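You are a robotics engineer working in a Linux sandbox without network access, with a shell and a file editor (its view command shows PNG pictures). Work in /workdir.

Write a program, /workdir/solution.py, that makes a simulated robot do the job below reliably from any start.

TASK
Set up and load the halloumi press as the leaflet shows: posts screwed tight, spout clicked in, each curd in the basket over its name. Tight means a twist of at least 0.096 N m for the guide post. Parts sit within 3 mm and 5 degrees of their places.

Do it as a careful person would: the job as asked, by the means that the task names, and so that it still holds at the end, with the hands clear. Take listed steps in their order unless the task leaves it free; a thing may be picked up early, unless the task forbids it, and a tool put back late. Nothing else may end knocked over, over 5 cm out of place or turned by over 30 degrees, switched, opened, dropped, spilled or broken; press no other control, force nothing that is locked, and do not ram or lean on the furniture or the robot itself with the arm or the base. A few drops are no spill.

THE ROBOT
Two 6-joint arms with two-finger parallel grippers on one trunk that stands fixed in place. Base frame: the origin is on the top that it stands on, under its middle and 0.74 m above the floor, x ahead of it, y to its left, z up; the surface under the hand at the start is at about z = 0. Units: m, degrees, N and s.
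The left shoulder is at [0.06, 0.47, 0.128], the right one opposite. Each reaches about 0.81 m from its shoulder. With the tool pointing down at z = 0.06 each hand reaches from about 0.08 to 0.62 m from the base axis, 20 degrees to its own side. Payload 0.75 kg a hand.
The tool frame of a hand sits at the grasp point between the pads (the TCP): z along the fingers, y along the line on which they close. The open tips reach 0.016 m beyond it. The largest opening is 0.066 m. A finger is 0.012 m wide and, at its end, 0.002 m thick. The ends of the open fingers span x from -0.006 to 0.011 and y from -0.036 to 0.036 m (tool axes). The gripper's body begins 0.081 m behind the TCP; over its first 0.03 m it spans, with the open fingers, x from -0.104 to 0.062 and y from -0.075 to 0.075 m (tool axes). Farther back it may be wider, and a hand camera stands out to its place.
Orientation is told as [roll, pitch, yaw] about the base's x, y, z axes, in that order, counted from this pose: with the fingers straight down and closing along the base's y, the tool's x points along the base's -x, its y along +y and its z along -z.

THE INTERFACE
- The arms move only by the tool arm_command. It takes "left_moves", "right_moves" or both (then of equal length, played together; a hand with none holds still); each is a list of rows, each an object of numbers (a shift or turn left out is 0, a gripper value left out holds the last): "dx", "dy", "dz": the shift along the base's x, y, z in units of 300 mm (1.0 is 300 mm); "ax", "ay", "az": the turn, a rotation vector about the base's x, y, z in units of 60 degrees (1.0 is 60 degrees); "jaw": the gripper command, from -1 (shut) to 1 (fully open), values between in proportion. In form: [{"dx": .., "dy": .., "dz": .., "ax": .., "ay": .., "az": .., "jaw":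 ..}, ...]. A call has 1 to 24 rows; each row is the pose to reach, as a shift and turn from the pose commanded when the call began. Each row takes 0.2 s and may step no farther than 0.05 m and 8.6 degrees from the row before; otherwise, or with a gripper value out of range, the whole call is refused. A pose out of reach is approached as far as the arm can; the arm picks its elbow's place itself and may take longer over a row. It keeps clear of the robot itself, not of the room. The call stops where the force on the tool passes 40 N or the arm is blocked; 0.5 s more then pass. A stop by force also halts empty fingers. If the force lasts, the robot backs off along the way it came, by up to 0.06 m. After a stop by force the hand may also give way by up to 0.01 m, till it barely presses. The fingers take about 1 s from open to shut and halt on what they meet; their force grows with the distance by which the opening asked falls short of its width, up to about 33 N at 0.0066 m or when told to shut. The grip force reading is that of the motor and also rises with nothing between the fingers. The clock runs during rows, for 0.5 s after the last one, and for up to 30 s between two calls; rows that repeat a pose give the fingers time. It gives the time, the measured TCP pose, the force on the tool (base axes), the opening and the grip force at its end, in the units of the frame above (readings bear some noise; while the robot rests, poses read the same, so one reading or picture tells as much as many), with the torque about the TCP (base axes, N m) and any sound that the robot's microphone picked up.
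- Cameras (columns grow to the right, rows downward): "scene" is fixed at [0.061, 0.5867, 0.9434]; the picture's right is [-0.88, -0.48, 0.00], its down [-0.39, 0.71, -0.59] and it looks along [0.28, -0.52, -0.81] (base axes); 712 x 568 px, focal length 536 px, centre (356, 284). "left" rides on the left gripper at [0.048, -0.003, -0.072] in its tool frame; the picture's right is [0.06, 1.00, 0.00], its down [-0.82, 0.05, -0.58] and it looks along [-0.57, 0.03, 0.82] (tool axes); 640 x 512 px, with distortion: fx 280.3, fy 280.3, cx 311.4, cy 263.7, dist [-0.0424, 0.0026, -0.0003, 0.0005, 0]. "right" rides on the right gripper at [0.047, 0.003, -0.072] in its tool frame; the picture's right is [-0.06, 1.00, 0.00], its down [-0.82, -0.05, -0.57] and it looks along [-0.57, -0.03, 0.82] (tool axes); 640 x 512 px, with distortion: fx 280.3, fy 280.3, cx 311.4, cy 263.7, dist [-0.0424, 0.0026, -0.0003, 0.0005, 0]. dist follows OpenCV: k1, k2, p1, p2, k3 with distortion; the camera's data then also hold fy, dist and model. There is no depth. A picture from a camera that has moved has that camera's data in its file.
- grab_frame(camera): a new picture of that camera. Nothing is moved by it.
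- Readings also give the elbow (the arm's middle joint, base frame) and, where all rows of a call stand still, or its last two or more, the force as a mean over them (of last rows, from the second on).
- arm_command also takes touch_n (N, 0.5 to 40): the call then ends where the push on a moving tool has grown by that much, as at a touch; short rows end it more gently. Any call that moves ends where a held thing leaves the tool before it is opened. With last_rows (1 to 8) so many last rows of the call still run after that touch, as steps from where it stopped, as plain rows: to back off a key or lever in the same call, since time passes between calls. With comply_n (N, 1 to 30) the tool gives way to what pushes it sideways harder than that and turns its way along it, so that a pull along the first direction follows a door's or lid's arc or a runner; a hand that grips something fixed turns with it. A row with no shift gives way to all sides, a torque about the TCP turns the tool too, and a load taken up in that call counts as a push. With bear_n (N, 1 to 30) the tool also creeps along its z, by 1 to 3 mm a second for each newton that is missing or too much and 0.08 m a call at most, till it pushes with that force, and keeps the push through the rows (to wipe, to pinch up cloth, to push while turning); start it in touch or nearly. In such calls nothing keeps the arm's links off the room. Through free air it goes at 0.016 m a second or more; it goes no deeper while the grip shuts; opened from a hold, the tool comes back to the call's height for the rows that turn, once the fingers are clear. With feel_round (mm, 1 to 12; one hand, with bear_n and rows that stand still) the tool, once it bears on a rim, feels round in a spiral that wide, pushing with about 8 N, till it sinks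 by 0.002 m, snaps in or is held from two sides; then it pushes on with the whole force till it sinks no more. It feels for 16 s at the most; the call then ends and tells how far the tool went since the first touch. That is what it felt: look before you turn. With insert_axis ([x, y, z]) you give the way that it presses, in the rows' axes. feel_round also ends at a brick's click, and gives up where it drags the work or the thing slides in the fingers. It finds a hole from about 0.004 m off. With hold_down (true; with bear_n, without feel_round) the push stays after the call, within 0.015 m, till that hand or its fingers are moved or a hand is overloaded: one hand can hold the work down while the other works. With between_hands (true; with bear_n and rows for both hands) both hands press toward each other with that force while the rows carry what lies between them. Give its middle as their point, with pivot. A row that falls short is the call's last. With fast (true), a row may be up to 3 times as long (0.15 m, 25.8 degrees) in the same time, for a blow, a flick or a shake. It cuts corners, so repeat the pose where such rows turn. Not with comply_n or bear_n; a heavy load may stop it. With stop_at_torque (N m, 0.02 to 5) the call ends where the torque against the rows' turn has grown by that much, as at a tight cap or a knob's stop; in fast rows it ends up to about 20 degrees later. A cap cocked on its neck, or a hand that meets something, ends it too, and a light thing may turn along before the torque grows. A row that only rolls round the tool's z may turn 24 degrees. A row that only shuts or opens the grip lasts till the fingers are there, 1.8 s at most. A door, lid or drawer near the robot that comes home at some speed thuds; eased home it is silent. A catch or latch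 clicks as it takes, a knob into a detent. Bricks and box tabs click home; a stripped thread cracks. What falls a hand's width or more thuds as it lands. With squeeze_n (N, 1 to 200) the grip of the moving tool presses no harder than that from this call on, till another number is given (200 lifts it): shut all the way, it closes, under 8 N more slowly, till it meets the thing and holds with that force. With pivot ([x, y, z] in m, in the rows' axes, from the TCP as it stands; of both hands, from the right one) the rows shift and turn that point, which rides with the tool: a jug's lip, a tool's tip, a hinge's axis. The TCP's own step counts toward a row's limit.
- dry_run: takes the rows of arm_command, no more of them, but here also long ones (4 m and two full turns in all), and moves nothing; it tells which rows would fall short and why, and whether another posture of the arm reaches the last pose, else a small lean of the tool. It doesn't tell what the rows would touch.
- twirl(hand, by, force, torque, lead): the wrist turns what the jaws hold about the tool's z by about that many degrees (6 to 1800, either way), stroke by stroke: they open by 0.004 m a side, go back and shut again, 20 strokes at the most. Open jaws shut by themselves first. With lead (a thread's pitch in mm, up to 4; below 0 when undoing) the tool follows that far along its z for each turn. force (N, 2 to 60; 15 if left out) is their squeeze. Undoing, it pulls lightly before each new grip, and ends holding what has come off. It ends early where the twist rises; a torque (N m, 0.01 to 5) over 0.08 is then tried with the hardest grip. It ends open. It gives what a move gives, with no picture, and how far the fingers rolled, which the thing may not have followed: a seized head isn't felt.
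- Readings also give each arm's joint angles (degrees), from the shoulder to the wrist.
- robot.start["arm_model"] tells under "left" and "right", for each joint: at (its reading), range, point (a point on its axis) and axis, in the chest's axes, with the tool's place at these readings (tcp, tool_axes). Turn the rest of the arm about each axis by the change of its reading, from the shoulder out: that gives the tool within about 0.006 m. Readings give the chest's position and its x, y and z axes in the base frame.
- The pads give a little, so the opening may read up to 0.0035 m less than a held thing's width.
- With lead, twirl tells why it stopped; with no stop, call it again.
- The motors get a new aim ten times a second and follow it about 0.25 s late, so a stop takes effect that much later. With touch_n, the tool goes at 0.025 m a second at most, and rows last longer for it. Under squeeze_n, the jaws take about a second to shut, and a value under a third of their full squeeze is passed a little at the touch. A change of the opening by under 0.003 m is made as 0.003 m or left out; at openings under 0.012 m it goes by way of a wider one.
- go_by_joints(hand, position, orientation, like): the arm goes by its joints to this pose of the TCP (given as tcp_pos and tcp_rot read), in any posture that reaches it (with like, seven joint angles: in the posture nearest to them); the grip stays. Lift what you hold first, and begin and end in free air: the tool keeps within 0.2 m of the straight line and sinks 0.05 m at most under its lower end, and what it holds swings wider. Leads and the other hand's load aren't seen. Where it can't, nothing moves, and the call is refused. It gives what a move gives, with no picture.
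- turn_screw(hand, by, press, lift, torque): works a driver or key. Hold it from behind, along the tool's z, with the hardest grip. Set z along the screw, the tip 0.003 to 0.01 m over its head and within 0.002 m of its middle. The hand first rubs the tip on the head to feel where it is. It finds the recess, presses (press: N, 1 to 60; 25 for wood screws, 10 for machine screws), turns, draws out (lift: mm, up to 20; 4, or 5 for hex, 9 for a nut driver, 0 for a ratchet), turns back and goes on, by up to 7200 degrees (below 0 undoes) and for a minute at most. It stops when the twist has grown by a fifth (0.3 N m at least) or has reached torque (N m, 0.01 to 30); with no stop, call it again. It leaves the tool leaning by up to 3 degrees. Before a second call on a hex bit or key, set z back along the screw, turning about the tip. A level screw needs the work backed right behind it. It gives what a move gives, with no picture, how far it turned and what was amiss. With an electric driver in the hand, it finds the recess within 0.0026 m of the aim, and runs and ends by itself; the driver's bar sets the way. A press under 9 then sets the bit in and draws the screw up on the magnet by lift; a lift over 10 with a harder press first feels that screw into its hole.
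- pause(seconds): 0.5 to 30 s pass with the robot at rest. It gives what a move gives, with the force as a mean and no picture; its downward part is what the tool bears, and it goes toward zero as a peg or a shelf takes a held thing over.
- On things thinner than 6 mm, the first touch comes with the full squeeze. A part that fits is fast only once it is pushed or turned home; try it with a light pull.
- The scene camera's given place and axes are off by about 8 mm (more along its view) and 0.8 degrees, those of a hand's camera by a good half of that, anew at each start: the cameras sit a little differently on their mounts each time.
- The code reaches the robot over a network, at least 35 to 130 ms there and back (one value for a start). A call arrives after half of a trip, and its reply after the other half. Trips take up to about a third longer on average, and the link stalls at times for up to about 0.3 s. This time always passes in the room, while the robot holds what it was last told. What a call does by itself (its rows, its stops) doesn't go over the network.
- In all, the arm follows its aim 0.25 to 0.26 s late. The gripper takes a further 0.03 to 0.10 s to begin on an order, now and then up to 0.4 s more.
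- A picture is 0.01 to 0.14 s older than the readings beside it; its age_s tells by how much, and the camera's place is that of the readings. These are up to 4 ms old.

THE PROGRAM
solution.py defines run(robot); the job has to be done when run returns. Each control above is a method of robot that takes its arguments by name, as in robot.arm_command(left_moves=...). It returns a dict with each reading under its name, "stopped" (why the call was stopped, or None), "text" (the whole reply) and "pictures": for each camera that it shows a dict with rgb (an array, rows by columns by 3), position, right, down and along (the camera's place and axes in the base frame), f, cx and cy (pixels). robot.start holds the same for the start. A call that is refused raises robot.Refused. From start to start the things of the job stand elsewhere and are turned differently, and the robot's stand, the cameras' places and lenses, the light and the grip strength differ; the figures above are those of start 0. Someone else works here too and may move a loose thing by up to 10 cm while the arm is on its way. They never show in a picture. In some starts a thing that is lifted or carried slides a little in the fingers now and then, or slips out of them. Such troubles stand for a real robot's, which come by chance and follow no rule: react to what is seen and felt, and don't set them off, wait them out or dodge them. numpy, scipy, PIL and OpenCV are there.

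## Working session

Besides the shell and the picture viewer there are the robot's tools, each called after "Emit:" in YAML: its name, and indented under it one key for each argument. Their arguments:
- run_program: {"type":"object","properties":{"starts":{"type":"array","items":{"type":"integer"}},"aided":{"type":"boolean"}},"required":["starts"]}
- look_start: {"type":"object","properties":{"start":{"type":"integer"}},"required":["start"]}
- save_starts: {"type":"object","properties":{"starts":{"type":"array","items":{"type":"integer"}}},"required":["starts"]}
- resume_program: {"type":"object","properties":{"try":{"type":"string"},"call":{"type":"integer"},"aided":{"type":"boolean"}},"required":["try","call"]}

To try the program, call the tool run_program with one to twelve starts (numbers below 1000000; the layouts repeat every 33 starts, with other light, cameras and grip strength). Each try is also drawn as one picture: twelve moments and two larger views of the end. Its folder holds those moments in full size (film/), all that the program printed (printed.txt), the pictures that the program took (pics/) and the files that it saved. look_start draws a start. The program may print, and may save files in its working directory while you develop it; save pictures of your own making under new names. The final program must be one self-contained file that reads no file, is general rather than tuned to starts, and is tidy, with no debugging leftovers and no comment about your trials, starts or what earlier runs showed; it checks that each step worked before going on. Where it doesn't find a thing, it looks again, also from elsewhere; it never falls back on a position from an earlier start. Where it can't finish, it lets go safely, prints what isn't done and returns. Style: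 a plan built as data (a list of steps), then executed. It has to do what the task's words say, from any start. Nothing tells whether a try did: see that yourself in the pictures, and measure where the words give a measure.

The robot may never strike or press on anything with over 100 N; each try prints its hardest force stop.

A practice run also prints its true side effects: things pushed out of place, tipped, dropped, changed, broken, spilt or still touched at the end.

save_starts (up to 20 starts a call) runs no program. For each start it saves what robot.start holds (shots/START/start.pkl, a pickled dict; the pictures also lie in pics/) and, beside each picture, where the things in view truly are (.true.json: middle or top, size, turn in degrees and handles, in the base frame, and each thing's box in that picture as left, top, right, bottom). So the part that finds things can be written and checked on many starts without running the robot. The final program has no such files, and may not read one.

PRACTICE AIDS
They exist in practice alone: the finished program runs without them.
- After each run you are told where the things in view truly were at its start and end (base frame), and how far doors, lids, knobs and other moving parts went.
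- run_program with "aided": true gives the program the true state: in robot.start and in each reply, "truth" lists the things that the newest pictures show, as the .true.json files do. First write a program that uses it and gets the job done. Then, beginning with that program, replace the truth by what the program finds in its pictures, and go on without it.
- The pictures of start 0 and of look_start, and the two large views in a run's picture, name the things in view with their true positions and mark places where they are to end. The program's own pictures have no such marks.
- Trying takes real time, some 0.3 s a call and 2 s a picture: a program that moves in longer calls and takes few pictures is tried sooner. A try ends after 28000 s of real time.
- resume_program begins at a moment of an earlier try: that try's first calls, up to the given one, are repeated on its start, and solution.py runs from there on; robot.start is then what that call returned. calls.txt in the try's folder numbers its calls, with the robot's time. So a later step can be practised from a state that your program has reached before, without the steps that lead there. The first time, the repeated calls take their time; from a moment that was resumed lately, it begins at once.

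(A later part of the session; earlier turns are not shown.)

```bash
cd /workdir && cat src/a_base.py src/b_shapes.py
```

```text
"""Sets up and loads the halloumi press in the order of its leaflet.

The arms first calibrate themselves from their own pictures. Every part has a
mesh model that is fitted to the edges in those pictures: on the table, in the
fingers and in its place. The job is a list of steps, each one checked by sight.
"""
import contextlib
import functools
import itertools
from dataclasses import dataclass, replace

import cv2
import numpy as np
from scipy import sparse
from scipy.spatial import cKDTree
from scipy.spatial.transform import Rotation

MM = 0.001
DEG = np.pi / 180
UP = np.array([0.0, 0.0, 1.0])
HANDS = ("left", "right")
SIDE = {"left": 1, "right": -1}


class Trouble(Exception):
    """Something did not go as it should, and may be tried again."""


class Defeat(Exception):
    """The job can't be finished."""


# ---------------------------------------------------------------- rigid poses

def turn(vector):
    return Rotation.from_rotvec(vector).as_matrix()


def turn_of(matrix):
    return Rotation.from_matrix(matrix).as_rotvec()


def spinner(axis):
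    """A function that gives the rotations about this axis by an angle or an array of them."""
    cross = np.cross(np.eye(3), axis)
    return lambda a: np.eye(3) + np.multiply.outer(np.sin(a), cross) + np.multiply.outer(1 - np.cos(a), cross @ cross)


about_x, about_y, about_z = map(spinner, np.eye(3))


def pose(position=(0, 0, 0), rotation=np.eye(3)):
    T = np.zeros((*np.broadcast_shapes(np.shape(position)[:-1], rotation.shape[:-2]), 4, 4))
    T[..., :3, :3], T[..., :3, 3], T[..., 3, 3] = rotation, position, 1
    return T


def inverse(T):
    return pose(-T[:3, :3].T @ T[:3, 3], T[:3, :3].T)


def apply(T, points):
    """The points as the pose, or each of several poses, puts them."""
    return np.asarray(points) @ T[..., :3, :3].swapaxes(-1, -2) + (T[:3, 3] if T.ndim == 2 else T[..., None, :3, 3])


def shifted(T, shift):
    return pose(T[..., :3, 3] + shift, T[..., :3, :3])


def nudged(T, twist):
    """T shifted by twist[:3] and turned about its own origin by twist[3:]."""
    return pose(T[:3, 3] + twist[:3], turn(twist[3:]) @ orthonormal(T[:3, :3]))


def twist_between(A, B):
    return np.r_[B[:3, 3] - A[:3, 3], turn_of(B[:3, :3] @ A[:3, :3].T)]


def norm(v):
    return np.linalg.norm(v, axis=-1)


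def unit(v):
    return v / np.maximum(norm(v), 1e-12)[..., None]


def orthonormal(matrix):
    u, _, v = np.linalg.svd(matrix)
    return u @ v


def wrap(angle):
    return (angle + np.pi) % (2 * np.pi) - np.pi


def heading(T):
    return np.arctan2(T[1, 0], T[0, 0])


def lean(T):
    return np.arccos(np.clip(T[..., 2, 2], -1, 1))


def tool_axes(yaw, tilt=0.0):
    """Fingers down, then tilted by tilt toward the compass direction yaw."""
    return about_z(yaw) @ about_y(np.pi - tilt)


# ----------------------------------------------------------------- kinematics

LINKS = np.array([[0, 0, 0], [0, 0, 0], [0.05955, 0, 0.3], [0, 0, 0.2], [0, 0, 0.1], [0, 0, 0.1047]])
TCP_BEYOND_ROLL = 0.095
JOINT_LOW = np.array([-120, -95, 29, -130, 18, -166]) * DEG
JOINT_HIGH = np.array([120, 66, 165, 130, 120, 166]) * DEG


def forward(shoulder, q):
    """The tool pose, and each joint's point and axis, for one set of angles or many."""
    R, p, points, axes = about_z(0 * q[..., 0]), shoulder, [], []
    for i, link in enumerate(LINKS):
        bends = i in (1, 2, 4)
        p = p + R @ link
        points.append(p)
        axes.append(R[..., 1 if bends else 2])
        R = R @ (about_y if bends else about_z)(q[..., i])
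    return pose(p + R[..., 2] * TCP_BEYOND_ROLL, R), np.stack(points, -2), np.stack(axes, -2)


def backward(shoulder, T, least_elbow=0.0):
    """Joint angles with the elbow up and the wrist unflipped. Out of reach, the hand falls short."""
    wrist = T[..., :3, 3] - T[..., :3, 2] * (LINKS[5, 2] + TCP_BEYOND_ROLL) - shoulder
    upper, fore, crook = norm(LINKS[2]), LINKS[3, 2] + LINKS[4, 2], np.arctan2(LINKS[2, 0], LINKS[2, 2])
    bend = np.arccos(np.clip((norm(wrist) ** 2 - upper ** 2 - fore ** 2) / (2 * upper * fore), -1, 1))
    bend = np.maximum(bend, least_elbow - crook)
    waist = np.arctan2(wrist[..., 1], wrist[..., 0])
    lift = (np.arctan2(norm(wrist[..., :2]), wrist[..., 2]) - crook
            - np.arctan2(fore * np.sin(bend), upper + fore * np.cos(bend)))
    W = (about_z(waist) @ about_y(lift + bend + crook)).swapaxes(-1, -2) @ T[..., :3, :3]
    return np.stack([waist, lift, bend + crook, np.arctan2(W[..., 1, 2], W[..., 0, 2]),
                     lean(W), np.arctan2(W[..., 2, 1], -W[..., 2, 0])], -1)


def within_limits(q, grace=0.0):
    return bool(((JOINT_LOW - grace < q) & (q < JOINT_HIGH + grace)).all())


# --------------------------------------------------------------------- shapes
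# A shape is a list of lofts: stacks of closed rings of points, in millimetres.

def lathe(profile, x=0.0, y=0.0, sides=32):
    """A round body from (radius, height) pairs, bottom first and up the outside."""
    a = np.arange(sides) * 2 * np.pi / sides
    return np.array([np.c_[x + r * np.cos(a), y + r * np.sin(a), np.full(sides, z)] for r, z in profile])


def solid(*rings):
    """A convex body between anticlockwise rings, closed at both ends."""
    rings = np.array(rings, float)
    ends = [np.broadcast_to(ring.mean(0), ring.shape) for ring in (rings[0], rings[-1])]
    return np.array([ends[0], *rings, ends[1]])


def prism(outline, z0, z1):
    return solid(*[[(x, y, z) for x, y in outline] for z in (z0, z1)])


def box(x0, x1, y0, y1, z0, z1, chamfer=0):
    levels = [(chamfer, z0), (0, z0 + chamfer), (0, z1 - chamfer), (chamfer, z1)] if chamfer else [(0, z0), (0, z1)]
    return solid(*[[(x0 + c, y0 + c, z), (x1 - c, y0 + c, z), (x1 - c, y1 - c, z), (x0 + c, y1 - c, z)] for c, z in levels])


def hoop(inner, outer, z0, z1, x=0.0, y=0.0):
    return lathe([(outer, z0), (outer, z1), (inner, z1), (inner, z0)], x, y, 24)


def mirrored(loft):
    return loft[:, ::-1] * [1, -1, 1]


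class Shape:
    """Triangles (what it hides), edge samples (what it looks like) and skin points (what it touches).
    The true edges may stray from the samples by its roughness."""

    def __init__(self, lofts, step=2.0, grain=3.0, rough=0.15):
        self.lofts = [rings.reshape(-1, 3) * MM for rings in lofts]
        triangles, edges = [], []
        for rings in lofts:
            ahead = np.roll(rings, -1, 1)
            a, b, c, d = rings[:-1], ahead[:-1], ahead[1:], rings[1:]
            normal = unit(np.cross(c - a, d - b))
            triangles += [np.stack([a, b, c], 2), np.stack([a, c, d], 2)]
            padded = np.concatenate([-normal[:1], normal, -normal[-1:]])
            edges.append(np.stack([rings, ahead, padded[:-1], padded[1:]], 2).reshape(-1, 4, 3))
            walls = slice(int(np.ptp(rings[0], axis=0).max() == 0),
                          len(a) - int(np.ptp(rings[-1], axis=0).max() == 0))
            edges.append(np.stack([a, d, np.roll(normal, 1, 1), normal], 2)[walls].reshape(-1, 4, 3))
        triangles = np.concatenate([t.reshape(-1, 3, 3) for t in triangles])
        area = norm(np.cross(triangles[:, 1] - triangles[:, 0], triangles[:, 2] - triangles[:, 0])) / 2
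        self.triangles = triangles[area > 1e-6] * MM

        edges = np.concatenate(edges)
        count = np.ceil(norm(edges[:, 1] - edges[:, 0]) / step).astype(int)
        share = np.concatenate([(np.arange(n) + 0.5) / max(n, 1) for n in count])[:, None]
        edges = np.repeat(edges, count, 0)
        self.points = (edges[:, 0] * (1 - share) + edges[:, 1] * share) * MM
        self.tangents = unit(edges[:, 1] - edges[:, 0])
        self.normals = edges[:, 2:]
        self.crease = (self.normals[:, 0] * self.normals[:, 1]).sum(1) < 0.7
        self.rough = np.full(len(edges), rough * MM)

        rng = np.random.default_rng(0)
        chosen = rng.choice(len(area), int(6 * area.sum() / grain ** 2), p=area / area.sum())
        skin = np.einsum("nk,nkd->nd", rng.dirichlet([1, 1, 1], len(chosen)), triangles[chosen])
        skin = np.vstack([self.points[self.crease] / MM, skin])
        self.skin = skin[np.unique(np.floor(skin / grain), axis=0, return_index=True)[1]] * MM
        corners = self.triangles.reshape(-1, 3)
        self.centre = (corners.min(0) + corners.max(0)) / 2
        self.radius = norm(corners - self.centre).max()


# The board's frame: origin on the table under the middle of its top, x away from the names.
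DECK = 86
FRONT = -50
DECK_HALF = np.array([50, 180]) * MM
RING_Y = (99, 33, -33, -99)
NAME_Y = {99: 99, 33: 42}
STUD_Y = 157
STUD_TOP = 95.5
CUP_SEAT = (-105, 0, 8.7)
CRADLE_SEAT = (FRONT - 0.6, 0, 66.5)
PEG_Y = 66
PEG_TOP = 55
BEAM_TOP = 16
POST_LENGTH, POST_WIDTH = 125, 18
CURD_HEIGHT = 44
BASKET_FLOOR = 3.7
FOLLOWER_HEIGHT = 30
SLATE_TOP = 5.3

SPOUT_FLOOR = prism([(0, -11.8), (21.5, -11.8), (49.7, -7), (49.7, 7), (21.5, 11.8), (0, 11.8)], 0, 2.5)
SPOUT_WALLS = [box(0, 21.5, 9.3, 11.8, 2.5, 16), prism([(21.5, 9.3), (49.7, 4.3), (49.7, 7), (21.5, 11.9)], 2.5, 10.7)]
BOARD_SIDES = [box(-60, 60, 130, 160, 0, 61, 1.5), box(-70, FRONT, 13, 16.4, 66.5, 71.5),
               lathe([(3.7, DECK), (3.7, STUD_TOP), (0, STUD_TOP)], 0, STUD_Y, 16)]
SHAPES = {
    "board": Shape([box(FRONT, -FRONT, -180, 180, 61, DECK, 2), box(-139, -39.5, -34, 34, 0, 7.5),
                    box(-39.5, -8.5, -130, 130, 0, 7), box(-70, FRONT, -16.4, 16.4, 59, 66.5),
                    hoop(24.1, 28.1, 7.5, 13.5, CUP_SEAT[0]), *[hoop(27, 31.7, DECK, 91, 0, y) for y in RING_Y],
                    *BOARD_SIDES, *map(mirrored, BOARD_SIDES)], step=3),
    "beam": Shape([box(-18, 18, -176, 176, 0, BEAM_TOP, 0.6),
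                   *[lathe([(10, BEAM_TOP), (10, BEAM_TOP - 0.5)], 0, y, 24) for y in (-STUD_Y, STUD_Y)],
                   *[lathe([(6, BEAM_TOP), (6, 50), (3.7, PEG_TOP), (0, PEG_TOP)], 0, y, 16) for y in (-PEG_Y, PEG_Y)]]),
    "post": Shape([lathe([(0, 0), (15.5, 0), (15.5, 12), (9, 12), (9, 115), (6, POST_LENGTH), (0, POST_LENGTH)])]),
    "cup": Shape([lathe([(0, 0), (22.8, 0), (26.2, 46), (23, 46), (20.7, 5), (20, 3.6), (18.6, 3), (0, 3)])], rough=0.3),
    "spout": Shape([SPOUT_FLOOR, *SPOUT_WALLS, *map(mirrored, SPOUT_WALLS)], step=1.5, grain=2),
    "basket": Shape([lathe([(0, 0), (24.9, 0), (29, 35.8), (26.1, 35.8), (22.9, 6), (22.2, 4.4), (20.7, BASKET_FLOOR),
                            (0, BASKET_FLOOR)])], rough=0.6),
    "curd": Shape([lathe([(0, 0), (18, 0), (19.4, 0.4), (20.4, 1.4), (20.9, 2.8), (24.3, 41.5), (24, 42.8), (23.1, 43.7),
                          (21.8, CURD_HEIGHT), (0, CURD_HEIGHT)])]),
    "follower": Shape([lathe([(0, 0), (22.65, 0), (23.45, 0.8), (23.45, 7.2), (22.65, 8), (8.8, 8), (8.8, 29.5),
                              (8.3, FOLLOWER_HEIGHT), (0, FOLLOWER_HEIGHT)])]),
    "weight": Shape([lathe([(6.5, 0), (24.8, 0), (24.8, 29.8), (6.5, 29.8), (6.5, 0)])]),
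    "leaflet": Shape([solid([(0, -210, 4), (3, -210, 4), (3, 210, 4), (0, 210, 4)],
                            [(148, -210, 266), (151, -210, 266), (151, 210, 266), (148, 210, 266)]),
                      box(3, 160, -210, 210, 0, 4)], step=6, grain=6),
    "slate": Shape([box(-165, 165, -33.6, 33.6, 0, SLATE_TOP)], step=4, grain=4),
}

# The robot's own bases and pole; one finger in the tool's axes, its gripping face at y = 0; the gripper's body.
FIXTURES = Shape([*[lathe([(103, 0), (103, 170), (0, 170)], 60, y) for y in (-470, 470)],
                  lathe([(58, 0), (58, 45), (40, 45), (40, 110), (30, 110), (30, 700), (0, 700)], -18)], step=5, grain=5)
FINGER_BLADE = solid([(-28, 5, -56), (22, 5, -56), (22, 28.5, -56), (-28, 28.5, -56)],
                     [(-25, 4, -42), (21.5, 4, -42), (21.5, 28, -42), (-25, 28, -42)],
                     [(-2, 0, 15.4), (7, 0, 17.9), (7, 2, 17.9), (-2, 2, 15.4)])
FINGER_ROOT = box(-20, 27, 7, 29, -76, -42)
FINGERS = {1: Shape([FINGER_BLADE, FINGER_ROOT], step=4, grain=5),
           -1: Shape([mirrored(FINGER_BLADE), mirrored(FINGER_ROOT)], step=4, grain=5)}
GRIPPER_BODY = Shape([box(-22, 22, -76, 76, -100, -76), box(-108, -30, -25, 25, -130, -81), box(26, 64, -9, 9, -93, -70),
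                      lathe([(0, -220), (48, -220), (48, -135), (32, -104)], sides=12)], step=8, grain=12)
```

```bash
cd /workdir && cat src/f_finding.py
```

```text
# -------------------------------------------------------------------- finding

@dataclass
class Looks:
    """How a kind of thing rests on the table and shows from above."""
    count: int
    rest: np.ndarray
    levels: tuple
    yaws: np.ndarray
    play: dict
    tints: list


def yaws_of(step, span=360):
    return np.arange(0, span, step) * DEG


def resting(kind, pitch, roll=0):
    """The pose in which the kind rests on the table when it is tipped over by so many degrees."""
    T = pose(rotation=about_y(pitch * DEG) @ about_x(roll * DEG))
    return shifted(T, -apply(T, np.vstack(SHAPES[kind].lofts))[:, 2].min() * UP)


TIPPINGS = {"post": [(93.9,)], "cup": [(85.8,), (180,)], "spout": [(-90,), (175,), (0, 90), (0, -90)],
            "basket": [(83.5,), (180,)], "curd": [(85,), (180,)], "follower": [(123.7,), (180,)],
            "beam": [(90,)], "weight": [(90,)]}
RESTS = {kind: [pose(), *[resting(kind, *angles) for angles in tippings]] for kind, tippings in TIPPINGS.items()}
CURD_TINTS = {"plain": (0.5, -0.23, -0.31), "mint": (0.45, -0.29, -0.08), "chilli": (0.35, 0.03, -0.02)}
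LOOKS = {
    "board": Looks(1, pose(), (88, 10), yaws_of(3), dict(x=8, y=8, yaw=3), [(0.17, 0, 0.08)]),
    "leaflet": Looks(1, pose(), (4,), np.arange(-30, 31, 3) * DEG, dict(x=8, y=30, yaw=3), [(0.5, -0.23, -0.31)]),
    "slate": Looks(1, pose(), (4,), yaws_of(3, 180), dict(x=8, y=6, yaw=3), [(-0.25, -0.25, -0.38)]),
    "beam": Looks(1, pose(), (15,), yaws_of(3, 180), dict(x=5, y=8, yaw=2), [(-0.2, 0.04, -0.14)]),
    "curd": Looks(4, pose(), (45,), yaws_of(360), dict(x=5, y=5), list(CURD_TINTS.values())),
    "cup": Looks(1, pose(), (45,), yaws_of(360), dict(x=5, y=5), [(-0.1, -0.2, -0.3)]),
    "weight": Looks(2, pose(), (32,), yaws_of(360), dict(x=5, y=5), [(-0.55, -0.18, -0.29)]),
    "basket": Looks(4, pose(), (32,), yaws_of(360), dict(x=5, y=5), [(-0.3, -0.09, 0.1)]),
    "follower": Looks(4, pose(), (10, 32), yaws_of(360), dict(x=5, y=5), [(0.22, -0.05, 0.05)]),
    "post": Looks(2, RESTS["post"][1], (15,), yaws_of(6), dict(x=8, y=5, z=1, pitch=1, yaw=5), [(0.0, 0.02, 0.18)]),
    "spout": Looks(1, pose(), (10,), yaws_of(10), dict(x=5, y=5, yaw=8),
                   [(-0.5, 0.36, 0.2), (-0.2, 0.25, 0.1), (0.3, 0.15, 0.0), (0.45, -0.15, -0.2)]),
}
UNEVEN = dict(z=4, roll=14, pitch=14)
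TINT_SPREAD = np.array([0.3, 0.08, 0.1], np.float32)
CELL = 2.5 * MM
SCENERY = ("board", "leaflet", "slate")
LEAST_MERIT = {"leaflet": 0.2, "slate": 0.3, "board": 0.3, "spout": 0.65}
TABLE_TOP = np.array([[-0.05, -0.72], [0.84, 0.72]])


def likeness(tint, kinds):
    """From 0 to 1: how like one of these tints, and how unlike the table's, each tint is."""
    own, table = [np.min([(((tint - np.float32(kind)) / TINT_SPREAD) ** 2).sum(-1) for kind in group], 0)
                  for group in (kinds, [(-0.15, 0, 0), (0.1, 0, 0)])]
    return (table + 0.2) / (table + 0.6) / (1 + own / 4) ** 2


def learn_table_tint(arm, views):
    grid = np.stack(np.meshgrid(np.arange(0.1, 0.7, 0.02), np.arange(-0.6, 0.6, 0.02), [0.0]), -1)[:, :, 0]
    tints = []
    for view in views:
        pixels, shown = view.shows(grid)
        tints.append(view.tint(pixels)[shown & (norm(grid - view.eye) < 0.5)])
    arm.table_tint = arm.table_tint + np.median(np.vstack(tints), 0)


class TopView:
    """The pictures laid over each other on level planes, in which only edges at that height coincide."""

    def __init__(self, views, area, screens=()):
        self.views, self.corner, self.screens, self.levels = views, area[0], screens, {}
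        self.grid = np.stack(np.meshgrid(*[np.arange(*ends, CELL) for ends in area.T]), -1)

    def shadow(self, view, height):
        """Where the screens hide the plane at this height."""
        mask = np.zeros(self.grid.shape[:2], np.uint8)
        for screen in self.screens:
            for loft in screen.shape.lofts:
                corners = apply(screen.pose, loft) - view.eye
                depth = view.eye[2] - height
                if corners[:, 2].max() > -depth:
                    cast = view.eye[:2] + corners[:, :2] * depth / (-corners[:, 2:]).clip(0.02, depth)
                    cv2.fillConvexPoly(mask, cv2.convexHull(((cast - self.corner) / CELL).astype(np.int32)), 1)
        return mask > 0

    def level(self, millimetres):
        """The mean tint, and the mean edge strength as a vector of twice the edge's angle."""
        if millimetres not in self.levels:
            points = np.dstack([self.grid, np.full(self.grid.shape[:2], millimetres * MM)]).astype(np.float32)
            sums = np.zeros((*points.shape[:2], 6), np.float32)
            for view in self.views:
                pixels, shown = view.shows(points)
                rays = (view.eye - points).astype(np.float32)
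                weight = (shown & ~self.shadow(view, millimetres * MM)) * (rays[..., 2] / (rays ** 2).sum(2) ** 1.5) ** 2
                colour = view.sample(pixels)
                dx, dy = [cv2.Sobel(colour, -1, *axis, scale=0.125) / (colour[..., :1] + 30) for axis in ((1, 0), (0, 1))]
                edge = np.dstack([(dx * dx - dy * dy).sum(2), 2 * (dx * dy).sum(2)])
                edge /= norm(edge)[..., None] + 0.03 ** 2
                sums += np.dstack([view.tint(pixels), edge, np.ones_like(weight)]) * weight[..., None]
            means = sums[..., :5] / (sums[..., 5:] + 1)
            self.levels[millimetres] = means[..., :3], cv2.GaussianBlur(means[..., 3:], (0, 0), 0.8)
        return self.levels[millimetres]

    def candidates(self, kind, count, looks, floor=0):
        """The poses at which the kind's outline and tint match best, on a floor so many millimetres high."""
        shape, rest = SHAPES[kind], looks.rest
        facing = shape.normals @ rest[2, :3] > 0.05
        shown = (facing[:, 0] != facing[:, 1]) | (shape.crease & facing.any(1))
        points, tangents = apply(rest, shape.points[shown]), shape.tangents[shown] @ rest[:3, :3].T
        gaps = np.abs(points[:, 2:] - np.array(looks.levels) * MM)
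        shown = (gaps.min(1) < 9 * MM) & (np.abs(tangents[:, 2]) < 0.7)
        points, tangents, level = points[shown], tangents[shown], gaps.argmin(1)[shown]
        skin = apply(rest, shape.skin)
        skin = skin[np.abs(skin[:, 2] - looks.levels[0] * MM) < 25 * MM]
        middle = skin.mean(0) * [1, 1, 0]
        half = int(norm((np.vstack([points, skin]) - middle)[:, :2]).max() / CELL) + 2

        def correlate(image, places, weights, yaw):
            kernel = np.zeros((2 * half + 1, 2 * half + 1), np.float32)
            cells = np.rint((places - middle) @ about_z(yaw).T / CELL).astype(int) + half
            np.add.at(kernel, (cells[:, 1], cells[:, 0]), weights)
            return cv2.filter2D(image, -1, kernel, borderType=cv2.BORDER_CONSTANT)

        tint = likeness(self.level(floor + looks.levels[0])[0], looks.tints)
        best, best_yaw = np.zeros((2, *tint.shape))
        for yaw in looks.yaws:
            angles = 2 * (np.arctan2(tangents[:, 1], tangents[:, 0]) + yaw) + np.pi
            edges = sum(correlate(self.level(floor + height)[1][..., i], points[level == k], wave(angles[level == k]), yaw)
                        for k, height in enumerate(looks.levels) for i, wave in enumerate((np.cos, np.sin)))
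            score = edges / len(points) * (0.2 + correlate(tint, skin, 1 / len(skin), yaw))
            best, best_yaw = np.maximum(best, score), np.where(score > best, yaw, best_yaw)
        poses = []
        for _ in range(count):
            cell = np.unravel_index(best.argmax(), best.shape)
            for flip in (0, np.pi)[:1 + (len(looks.yaws) > 1 and shape.radius < 0.1)]:
                poses.append(pose((*self.grid[cell], floor * MM), about_z(best_yaw[cell] + flip)) @ shifted(rest, -middle))
            best[norm(self.grid - self.grid[cell]) < 0.02] = 0
        return poses


def nearest_views(views, point, count):
    shown = [view for view in views if view.shows(point[None, None])[1].all()]
    return sorted(shown, key=lambda view: norm(view.eye - point))[:count]


def tints_of(thing, views, others=()):
    """Tints of the thing's skin where the pictures show it."""
    skin = apply(thing.pose, thing.shape.skin[::1 + len(thing.shape.skin) // 400])
    tints = [np.zeros((0, 3))]
    for view in views:
        pixels, shown = view.shows(skin[None])
        shown &= ~view.hidden(skin, [(body.shape, body.pose) for body in (thing, *others)])
        tints.append(view.tint(pixels)[shown])
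    return np.vstack(tints)


def merit_of(thing, found, views, others):
    """How well a fitted thing matches the pictures, by the share of its edges that was found and by its tint."""
    tints = tints_of(thing, views, others)
    return found * (0.7 + likeness(tints, LOOKS[thing.kind].tints).mean()) if len(tints) else 0.0


def flavour_of(curd, views, others):
    _, red, yellow = tints_of(curd, nearest_views(views, curd.centre, 4), others).T
    if len(red) == 0:
        return curd.flavour
    return "mint" if np.percentile(yellow - red, 80) > 0.16 else "chilli" if np.percentile(red, 80) > 0.03 else "plain"


def name_patch(board, y):
    """A grid of points over the name under the ring at y."""
    across, up = np.meshgrid(np.sign(y) * NAME_Y[abs(y)] + np.arange(-21, 21, 0.5), np.arange(66, 79, 0.5))
    return apply(board.pose, np.dstack([np.full(up.shape, FRONT), across, up]) * MM)


def redness_of_ink(patch, view):
    """How much redder the letters in the patch are than the wood round them."""
    tints = view.tint(view.project(patch)).reshape(-1, 3)
    dark, light = np.array_split(tints[tints[:, 0].argsort()], 4)[::3]
    ink = dark.mean(0) - light.mean(0)
    return ink[1] / max(-ink[0], 0.2)


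def share_on_slate(kind, T, others):
    """How much of the thing's underside lies over the slate."""
    skin = apply(T, SHAPES[kind].skin)
    underside = skin[skin[:, 2] < skin[:, 2].min() + 8 * MM]
    return max([np.mean((np.abs(apply(inverse(slate.pose), underside)) < slate.shape.skin.max(0) + 2 * MM)[:, :2].all(1))
                for slate in others if slate.kind == "slate"], default=0.0)


def fit_near(kind, T, views, play, others):
    """The thing fitted to the pictures within the play round this pose, and how well it matches them."""
    shape = SHAPES[kind]
    views = nearest_views(views, apply(T, shape.centre), 8 if shape.radius > 0.1 else 4)
    spread = spread_of(**play, axes=about_z(heading(T @ inverse(LOOKS[kind].rest))), pivot=T[:3, :3] @ shape.centre)
    T = search(shape, T, views, spread, others)
    T, found = refine(shape, T, views, T, spread / 2, others)
    thing = Thing(kind, T)
    return thing, merit_of(thing, found, views, others)


def overlaps(thing, other):
    """Whether the two would take up much the same place, as seen from above."""
    if "slate" in (thing.kind, other.kind) or norm(thing.centre - other.centre) > thing.shape.radius + other.shape.radius:
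        return False
    small, large = sorted((thing, other), key=lambda body: body.shape.radius)
    gaps = cKDTree(apply(large.pose, large.shape.skin)[:, :2]).query(apply(small.pose, small.shape.skin)[:, :2])[0]
    return np.mean(gaps < 3 * MM) > 0.4


def find_things(views, wanted, known):
    """Looks for the wanted numbers of each kind among the known things. Gives those that it is sure of."""
    screens = [thing for thing in known if thing.kind in SCENERY]
    top, fits, found = TopView(views, TABLE_TOP, screens), [], []
    for kind, count in wanted.items():
        for T in top.candidates(kind, count + 4, LOOKS[kind]):
            share = share_on_slate(kind, T, screens)
            play = LOOKS[kind].play | (UNEVEN if 0 < share < 0.65 else {})
            fits.append(fit_near(kind, shifted(T, SLATE_TOP * MM * min(1, 2 * share) * UP), views, play, screens))
    for thing, merit in sorted(fits, key=lambda fit: -fit[1]):
        taken = sum(other.kind == thing.kind for other in found) == wanted[thing.kind]
        if merit > LEAST_MERIT.get(thing.kind, 0.45) and not taken and not any(overlaps(thing, other) for other in known + found):
            found.append(thing)
    for curd in (thing for thing in found if thing.kind == "curd"):
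        curd.flavour = flavour_of(curd, views, [other for other in known + found if other is not curd])
    return found



def looks_at_rest(kind, rest):
    """How the kind shows from above when it rests like this."""
    if np.allclose(rest, LOOKS[kind].rest):
        return LOOKS[kind]
    top, turns = int(apply(rest, SHAPES[kind].skin)[:, 2].max() / MM), Thing(kind, rest).turns
    return replace(LOOKS[kind], rest=rest, levels=range(top - 3, 0, -12), yaws=yaws_of(6 if turns else 360),
                   play=dict(x=6, y=6, yaw=5 * turns))


def find_stray(thing, views, known, middle):
    """Fits of a thing that was moved or fell: at its last pose, and in any rest on the table or the board round the middle."""
    kind, screens = thing.kind, [other for other in known if other.kind in SCENERY]
    board = next(other for other in screens if other.kind == "board")
    top = TopView(views, (middle[:2] + [[-0.2], [0.2]]).clip(*TABLE_TOP), screens)
    fits = [fit_near(kind, thing.pose, views, dict(x=6, y=6, yaw=4 * thing.turns) | UNEVEN, known)]
    for rest, floor in itertools.product(RESTS[kind], (0, DECK)):
        looks = looks_at_rest(kind, rest)
        for T in top.candidates(kind, 3, looks, floor):
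            on_board = (np.abs(apply(inverse(board.pose), Thing(kind, T).centre))[:2] < DECK_HALF).all()
            if on_board == (floor > 0):
                fit = fit_near(kind, shifted(T, 2 * MM * UP), views, looks.play | UNEVEN, known)
                fits += [fit] * (not any(overlaps(fit[0], other) for other in known if other is not board))
    return fits
```

```bash
cd /workdir && cat src/g_planning.py
```

```text
# ------------------------------------------------------------------- planning

FROM_ABOVE, ALL_ROUND = range(-32, 57, 8), range(-180, 180, 6)


@dataclass
class Hold:
    """A point of a thing that the pads close on, so far from the fingertips, with the tool headed and tilted in
    one of these ways. The fingers come to it open by the gap beyond its width. A hold that sways about the
    thing's x is for moving it aside, and only one that goes all round serves a thing that is tipped over."""
    point: tuple
    width: float
    depth: float
    yaws: tuple = (0,)
    cost: float = 0.0
    gap: float = 22.0
    sway: float = 0.0
    tilts: range = FROM_ABOVE


@dataclass
class Handling:
    """Squeeze and weight are in newtons. The gates are the heights over its place, in millimetres, at which
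    the thing has to be well aimed, and it may come to rest by the slack above its place. It comes down at a slant
    along its own x, and looks alike in so many turns. Where its place doesn't guide it, the hand has to centre it.
    From the height of its plunge it goes down in one stroke, since small steps would shake what it rides on."""
    holds: list
    squeeze: float
    weight: float
    gates: tuple
    slack: float = 2.5
    slant: float = 0.0
    symmetry: int = 24
    guided: bool = True
    plunge: float = 0.0


ANY_YAW = tuple(range(0, 360, 15))
FULL_SQUEEZE = 200
HANDLING = {
    "post": Handling([Hold((0, 0, 45), 18, 7, tilts=ALL_ROUND), Hold((0, 0, 75), 18, 7, cost=0.5, tilts=ALL_ROUND),
                      *[Hold((0, 0, z), 18, 5, cost=3, gap=12, tilts=ALL_ROUND) for z in (32, 65, 100)]],
                     FULL_SQUEEZE, 1.0, (14,), 8, symmetry=48),
    "cup": Handling([Hold((0, 0, 41), 50, 12)], 10, 0.6, (10,)),
    "spout": Handling([Hold((12, 0, 13), 23.6, 5, (0, 180)),
                       *[Hold((12, 0, 13), 23.6, 5, (0, 180), 3, 11, sway) for sway in (0, -10, 10, -20, 20)]],
                      FULL_SQUEEZE, 0.2, (24.5, 9.5), 4.3, 0.11, 1),
    "basket": Handling([Hold((0, 0, 32), 56, 12)], 12, 0.2, (9,), guided=False),
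    "curd": Handling([Hold((0, 0, 42), 48, 7)], 4, 0.7, (38,), guided=False),
    "follower": Handling([Hold((0, 0, 23), 17.5, 9)], 20, 0.15, (5,), guided=False),
    "beam": Handling([*[Hold((0, y, 12), 36, 7, (90, 270), abs(y) / 30) for y in (-40, -20, 0, 20, 40)],
                      *[Hold((0, y, 38), 12, 14, ANY_YAW, 3) for y in (-PEG_Y, PEG_Y)]],
                     FULL_SQUEEZE, 1.2, (53,), 4.5, symmetry=2),
    "weight": Handling([Hold((0, 0, 22), 50, 12)], FULL_SQUEEZE, 4.0, (44,), 3, plunge=33),
}
RIGHTING_HOLDS = {
    "post": [],
    "cup": [Hold((0, 0, 22), 49.5, 10)],
    "spout": [Hold((14, 0, 8), 23.6, 4, (0, 180)), *[Hold((16, y, 8), 16, 4, (0, 180), sway=90) for y in (-10, 10)]],
    "basket": [Hold((0, 0, 18), 54, 10)],
    "curd": [Hold((0, 0, 23), 46, 10)],
    "follower": [Hold((0, 0, 24), 17.5, 5, gap=38), Hold((0, 0, 4), 47, 8)],
    "beam": [Hold((0, y, 32), 12, 10, (0, 180)) for y in (-PEG_Y, PEG_Y)],
    "weight": [Hold((0, 0, 15), 50, 10)],
}
FINGERTIP = np.array([2.5, 0, 16.5]) * MM
LIFT, HOVER, STANDOFF, CRUISING_HEIGHT = 25 * MM, 10 * MM, 58 * MM, 62 * MM
EASY_LOW = np.array([-100, -70, 62, -70, 40, -135]) * DEG
EASY_HIGH = np.array([100, 55, 150, 70, 105, 135]) * DEG
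MARGINS = (2, 5, 10, 18, 30)
FINGER_CROWDING = np.array([np.inf, 5, 1, 0.3, 0.1, 0])
BODY_CROWDING = np.array([np.inf, np.inf, 4, 1.2, 0.3, 0])
FOREARM = np.array([(0, 0, -45), (35, 0, -25), (-35, 0, -25), (0, 35, -25), (0, -35, -25)]) * MM
NO_CARGO = np.zeros((0, 3))
PARKED = (-15, 0.25, 0.3, 0, 0, 0)
WAYS_OUT = np.array([(0, 0, 40), (30, 0, 15), (-30, 0, 15), (0, 30, 15), (0, -30, 15)]) * MM
RISES = np.outer([50, 90, 130, 170, 230], UP) * MM
COST_OF_A_LEG = 4
STROKE_STEP, STROKE_OPENING, STROKE_PINCH = 5, 38 * MM, np.array([0, 0, 7]) * MM


def stance(arm, inward, radius, height, tilt, sway, roll):
    """Joint angles of a pose that is given round the arm's own base, alike for both arms."""
    side = SIDE[arm.hand]
    outward = about_z(-side * inward * DEG)
    axes = outward @ about_x(side * sway * DEG) @ tool_axes(0, tilt * DEG) @ about_z(side * roll * DEG)
    return backward(arm.shoulder, pose(arm.shoulder * [1, 1, 0] + outward @ [radius, 0, height], axes))


def strain(q):
    """0 for an easy posture, more toward the joints' limits, and endless beyond them."""
    share = np.maximum((EASY_LOW - q) / (EASY_LOW - JOINT_LOW), (q - EASY_HIGH) / (JOINT_HIGH - EASY_HIGH)).clip(0)
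    return np.where(share < 1, 3 * share ** 2, np.inf).sum(-1)


def standoff(T):
    return shifted(T, STANDOFF * unit(UP - T[..., :3, 2]))


def hand_points(opening):
    """The skin of the fingers and that of the rest of the gripper, in the tool's axes."""
    fingers = np.vstack([shape.skin + [0, side * opening / 2, 0] for side, shape in FINGERS.items()])
    blade = fingers[:, 2] > -40 * MM
    return fingers[blade], np.vstack([fingers[~blade][::3], GRIPPER_BODY.skin])


class Relief:
    """Height maps of all that stands on the table, each widened by one of the margins."""
    CORNER, SIZE = np.array([-0.15, -1.0]), np.array([1050, 2000])

    def __init__(self, things):
        skin = np.vstack([FIXTURES.skin, *[apply(thing.pose, thing.shape.skin) for thing in things]])
        heights = np.zeros(self.SIZE, np.int16)
        np.maximum.at(heights.reshape(-1), self.cells(skin), np.rint(skin[:, 2] / MM).astype(np.int16))
        heights[int((TABLE_TOP[1, 0] - self.CORNER[0]) / MM):] = 2000
        self.layers = []
        for margin, step in zip(MARGINS, np.diff([0, *MARGINS])):
            heights = cv2.dilate(heights, cv2.getStructuringElement(cv2.MORPH_ELLIPSE, (2 * step + 1,) * 2))
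            self.layers.append(heights.reshape(-1) + margin // 2)

    def cells(self, points):
        x, y = [((points[..., i] - self.CORNER[i]) / MM).astype(int).clip(0, self.SIZE[i] - 1) for i in (0, 1)]
        return x * self.SIZE[1] + y

    def room(self, points):
        """How many of the margins each set of points keeps."""
        cells, heights = self.cells(points), points[..., 2] / MM
        row, column = np.nonzero(heights < self.layers[-1][cells])
        kept = sum(heights[row, column] >= layer[cells[row, column]] for layer in self.layers)
        room = np.full(len(points), len(MARGINS))
        np.minimum.at(room, row, kept)
        return room

    def crowding(self, arm, q, opening, cargo=NO_CARGO):
        """The cost of how near each posture brings the arm and its cargo to anything."""
        T, joints, _ = forward(arm.shoulder, q)
        fingers, body = hand_points(opening)
        forearm = np.linspace(joints[:, 2], joints[:, 4], 12, axis=1)[:, :, None] + FOREARM
        body = np.concatenate([apply(T, body), forearm.reshape(len(q), -1, 3)], 1)
        return FINGER_CROWDING[self.room(apply(T, np.vstack([fingers, cargo])))] + BODY_CROWDING[self.room(body)]

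    def add_crowding(self, costs, arm, q, opening):
        """Adds to the costs that are finite the crowding of their postures, and their nearness to shunned ones."""
        for shunned in arm.shunned:
            costs += 8 * (1 - np.abs(q - shunned).max(1) / (15 * DEG)).clip(0)
        finite = np.flatnonzero(np.isfinite(costs))
        for batch in np.split(finite, range(100, len(finite), 100)) if len(finite) else ():
            costs[batch] += self.crowding(arm, q[batch], opening)


@dataclass
class Grasp:
    """The tool's pose in the thing's frame, and the point of the tool at which the pads touch."""
    tool: np.ndarray
    pinch: np.ndarray
    opening: float
    hold: Hold


@functools.cache
def grasps_of(kind, tipped):
    """For each of the kind's holds, the grasps in which only the pads touch it."""
    skin, groups = cKDTree(SHAPES[kind].skin), []

    def gaps(tool, opening):
        return np.array([skin.query(apply(tool, part), distance_upper_bound=0.01)[0].min() for part in hand_points(opening)])

    for hold in HANDLING[kind].holds + [replace(hold, tilts=ALL_ROUND) for hold in RIGHTING_HOLDS[kind] if tipped]:
        pinch, opening, grasps = FINGERTIP - hold.depth * MM * UP, min((hold.width + hold.gap) * MM, WIDEST), []
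        for yaw, tilt in itertools.product(hold.yaws, hold.tilts):
            tool = pose(np.array(hold.point) * MM, about_x(hold.sway * DEG) @ tool_axes(yaw * DEG, tilt * DEG)) @ pose(-pinch)
            if all((gaps(tool, width) > [2 * MM, 7 * MM]).all() for width in (opening, min(opening, (hold.width + 22) * MM))):
                grasps.append(Grasp(tool, pinch, opening, hold))
        groups.append(grasps)
    return [grasps for grasps in groups if grasps]


def grasp_costs(arm, kind, groups, T, relief, rise):
    """For each of these grasps of a thing at T: its cost, and the turn about the thing's own axis that it is best made with."""
    count, costs = HANDLING[kind].symmetry, []
    spins = pose(rotation=about_z(np.arange(count) * 2 * np.pi / count))
    for grasps in groups:
        hold = grasps[0].hold
        tools = (T @ spins @ np.array([grasp.tool for grasp in grasps])[:, None]).reshape(-1, 4, 4)
        q = backward(arm.shoulder, np.stack([tools, shifted(tools, rise * UP), standoff(tools)]))
        cost = strain(q).max(0) + (lean(-tools) / (40 * DEG)) ** 2 + (tools[:, 2, 1] / 0.25) ** 2 + hold.cost / 2
        cost[(np.ptp(q, axis=0).max(1) > 60 * DEG) | (cost > 15) | (Thing(kind, T).tipped and hold.tilts != ALL_ROUND)] = np.inf
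        relief.add_crowding(cost, arm, q[0], grasps[0].opening)
        costs.append(cost.reshape(len(grasps), count))
    costs = np.vstack(costs)
    return costs.min(1), spins[costs.argmin(1)]


@dataclass
class Leg:
    """One carry: the arm takes the thing with this grasp and sets it down at the target."""
    arm: Arm
    grasp: Grasp
    target: np.ndarray
    final: bool
    cost: float


def free_spots(thing, relief, most=36):
    """Poses at which the thing may be set down on the way, with the most room round it. An upright one stays so."""
    kind = thing.kind
    rests = [pose(rotation=about_z(yaw)) @ rest for rest in (RESTS[kind] if thing.tipped else [pose()])
             for yaw in yaws_of(45 if Thing(kind, rest).turns else 360)]
    rests = [shifted(rest, -apply(rest, SHAPES[kind].centre) * [1, 1, 0]) for rest in rests]
    grid = np.stack(np.meshgrid(np.arange(0.06, 0.7, 0.015), np.arange(-0.5, 0.5, 0.015), [0.0]), -1).reshape(-1, 3)
    awkward = np.abs(grid[:, 1]) + 0.5 * np.abs(grid[:, 0] - 0.2)
    spots = []
    for rest in rests:
        outline = apply(rest, SHAPES[kind].skin[::1 + len(SHAPES[kind].skin) // 200]) * [1, 1, 0]
        cost = BODY_CROWDING[relief.room(grid[:, None] + outline + 15 * MM * UP)] + 4 * awkward
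        cost[relief.room(grid[:, None] + outline + 4 * MM * UP) < 2] = np.inf
        for _ in range(max(most // len(rests), 8)):
            if np.isfinite(cost.min()):
                spots.append(shifted(rest, grid[cost.argmin()]))
                cost[norm(grid - grid[cost.argmin()]) < 0.06] = np.inf
    return spots


def first_leg(arms, thing, goal, relief, spots=()):
    """The first carry of the cheapest way to the goal, straight or over some of the spots."""
    kind, poses, groups = thing.kind, [goal, thing.pose, *spots], grasps_of(thing.kind, thing.tipped)
    grasps = [(arm, grasp) for arm in arms for group in groups for grasp in group]
    rises = [HANDLING[kind].gates[0] * MM + HOVER] + [LIFT] * (len(poses) - 1)
    costs, spins = zip(*[map(np.concatenate, zip(*[grasp_costs(arm, kind, groups, T, relief, rise) for arm in arms]))
                         for T, rise in zip(poses, rises)])
    costs = np.array(costs)
    costs[0, [grasp.hold.sway != 0 for _, grasp in grasps]] = np.inf
    legs = np.array([(cost + costs).min(1) for cost in costs])
    total, towards = sparse.csgraph.dijkstra(legs + COST_OF_A_LEG, indices=0, return_predecessors=True)
    if not np.isfinite(total[1]):
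        return Leg(None, None, None, False, np.inf)
    stop = towards[1]
    best = (costs[1] + costs[stop]).argmin()
    arm, grasp = grasps[best]
    return Leg(arm, replace(grasp, tool=spins[1][best] @ grasp.tool),
               poses[stop] @ spins[stop][best] @ inverse(spins[1][best]), stop == 0, total[1])


def ways_down(leg, kind, spots, relief):
    """Carries that take a thing, held as on this leg, to one of the spots; the cheapest first."""
    legs = []
    for spot in spots:
        (cost,), (spin,) = grasp_costs(leg.arm, kind, [[leg.grasp]], spot, relief, LIFT)
        legs += [replace(leg, target=spot @ spin, final=False, cost=cost)] * bool(np.isfinite(cost))
    return sorted(legs, key=lambda way: way.cost)


def best_stroke(arms, axis, relief):
    """The arm, the tool's poses round the upright post and their pinch, for the best clockwise stroke."""
    options, steps = [], len(yaws_of(STROKE_STEP))
    spins = pose(rotation=about_z(-yaws_of(STROKE_STEP)))
    for arm, height, tilt in itertools.product(arms, (60, 85, 105), range(-60, 61, 10)):
        stroke = spins @ pose(height * MM * UP, tool_axes(0, tilt * DEG)) @ pose(-STROKE_PINCH)
        q = backward(arm.shoulder, axis @ stroke)
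        cost = strain(q) + (tilt / 50) ** 2 + abs(height - 85) / 100
        cost += 0.2 * strain(backward(arm.shoulder, standoff(axis @ stroke)))
        cost[np.abs(q - np.roll(q, 1, 0)).max(1) > 3 * STROKE_STEP * DEG] = np.inf
        relief.add_crowding(cost, arm, q, STROKE_OPENING)
        for sweep in (40, 60, 80, 100, 120, 160, 200, 240):
            windows = (np.arange(steps)[:, None] + np.arange(sweep // STROKE_STEP + 1)) % steps
            worst = cost[windows].max(1)
            options.append((worst.min() + 400 / sweep, arm, stroke[windows[worst.argmin()]]))
    cost, arm, stroke = min(options, key=lambda option: option[0])
    if not np.isfinite(cost):
        raise Trouble("no hand can turn the post")
    return arm, stroke


def route(arm, goal, relief):
    """Stretches of joint angles that lead from the arm's posture to the goal, clear of everything, with a load kept low."""
    ends, parked, cargo = np.array([arm.q, goal]), stance(arm, *PARKED), arm.cargo_skin
    tools = arm.tool_at(ends)
    raised = np.array([*[shifted(tools, shift) for shift in (*WAYS_OUT, *RISES)], standoff(tools)])
    stops = [*backward(arm.shoulder, raised, np.minimum(ends[:, 2], 45 * DEG)), [np.r_[q[0], parked[1:5], q[5]] for q in ends]]
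    stops = np.vstack([ends, np.vstack(stops).clip(JOINT_LOW, JOINT_HIGH)])
    lengths = np.abs((stops[:, None] - stops) * [1, 1, 1, 0.5, 0.5, 0.3]).max(2)
    costs, paths = lengths + 0.15, {}
    ways_out = [{0, 2 + 2 * i} for i in range(len(WAYS_OUT))]
    while True:
        total, towards = sparse.csgraph.dijkstra(costs, indices=1, return_predecessors=True)
        if not np.isfinite(total[0]):
            raise Trouble(f"the {arm.hand} arm has no clear way")
        chain = [0]
        while chain[-1] != 1:
            chain.append(towards[chain[-1]])
        links = list(zip(chain, chain[1:]))
        if all(link in paths for link in links):
            return [paths[link] for link in links]
        for a, b in set(links) - set(paths):
            paths[a, b] = np.linspace(stops[a], stops[b], 4 + int(lengths[a, b] / (1.2 * DEG)))
            paths[b, a] = paths[a, b][::-1]
            tools = arm.tool_at(paths[a, b])
            heights = apply(tools[1:], np.vstack([FINGERTIP, cargo]))[..., 2].min(1)
            skimming = 20 * norm(np.diff(tools[:, :2, 3], axis=0)) @ (heights < CRUISING_HEIGHT)
            soaring = 60 * np.mean(heights ** 2) * lengths[a, b] * bool(arm.cargo)
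            crowding = relief.crowding(arm, paths[a, b][1:-1], arm.opening, cargo)
            crowding = crowding.clip(0, 30 if {a, b} in ways_out else np.inf).sum()
            costs[a, b] = costs[b, a] = costs[a, b] + skimming + soaring + crowding


def viewpoints(arms, points, relief, count, distance, facing=UP):
    """Arms and postures from which the points are seen, from that side and in several directions."""
    rng, middle, options = np.random.default_rng(0), points.mean(0), []
    for arm in arms if count else ():
        yaw, tilt, roll, down, aside, reach = rng.uniform([-180, 0, -180, 2, -25, 0.8], [180, 70, 180, 20, 25, 1.4], (4000, 6)).T
        axes = tool_axes(yaw * DEG, tilt * DEG) @ about_z(roll * DEG)
        sight = axes @ about_y(-down * DEG) @ about_x(aside * DEG) @ UP
        eyes = middle - sight * distance * reach[:, None]
        q = backward(arm.shoulder, pose(eyes - axes @ arm.mount[:3, 3], axes))
        cost = strain(q) + 2 * reach + 0.5 / (-sight @ facing).clip(1e-3) ** 2 + (aside / 30) ** 2
        best = cost.argsort()[:300]
        q, sight, eyes, cost = q[best], sight[best], eyes[best], cost[best]
        rays = points + (eyes[:, None] - points) * np.linspace(0.08, 1, 40)[:, None, None, None]
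        cost += 10 * (rays[..., 2] / MM < relief.layers[0][relief.cells(rays)]).any(0).mean(1)
        relief.add_crowding(cost, arm, q, WIDEST)
        options += zip(cost, [arm] * len(q), q, sight)
    chosen = []
    for _ in range(count):
        def cost_of(option):
            return option[0] + sum(4 * max(0, 1 - norm(option[3] - other[3]) / 0.6) for other in chosen)
        chosen.append(min(options, key=cost_of))
    return sorted([(arm, q) for cost, arm, q, _ in chosen if np.isfinite(cost)], key=lambda option: option[0].hand)
```

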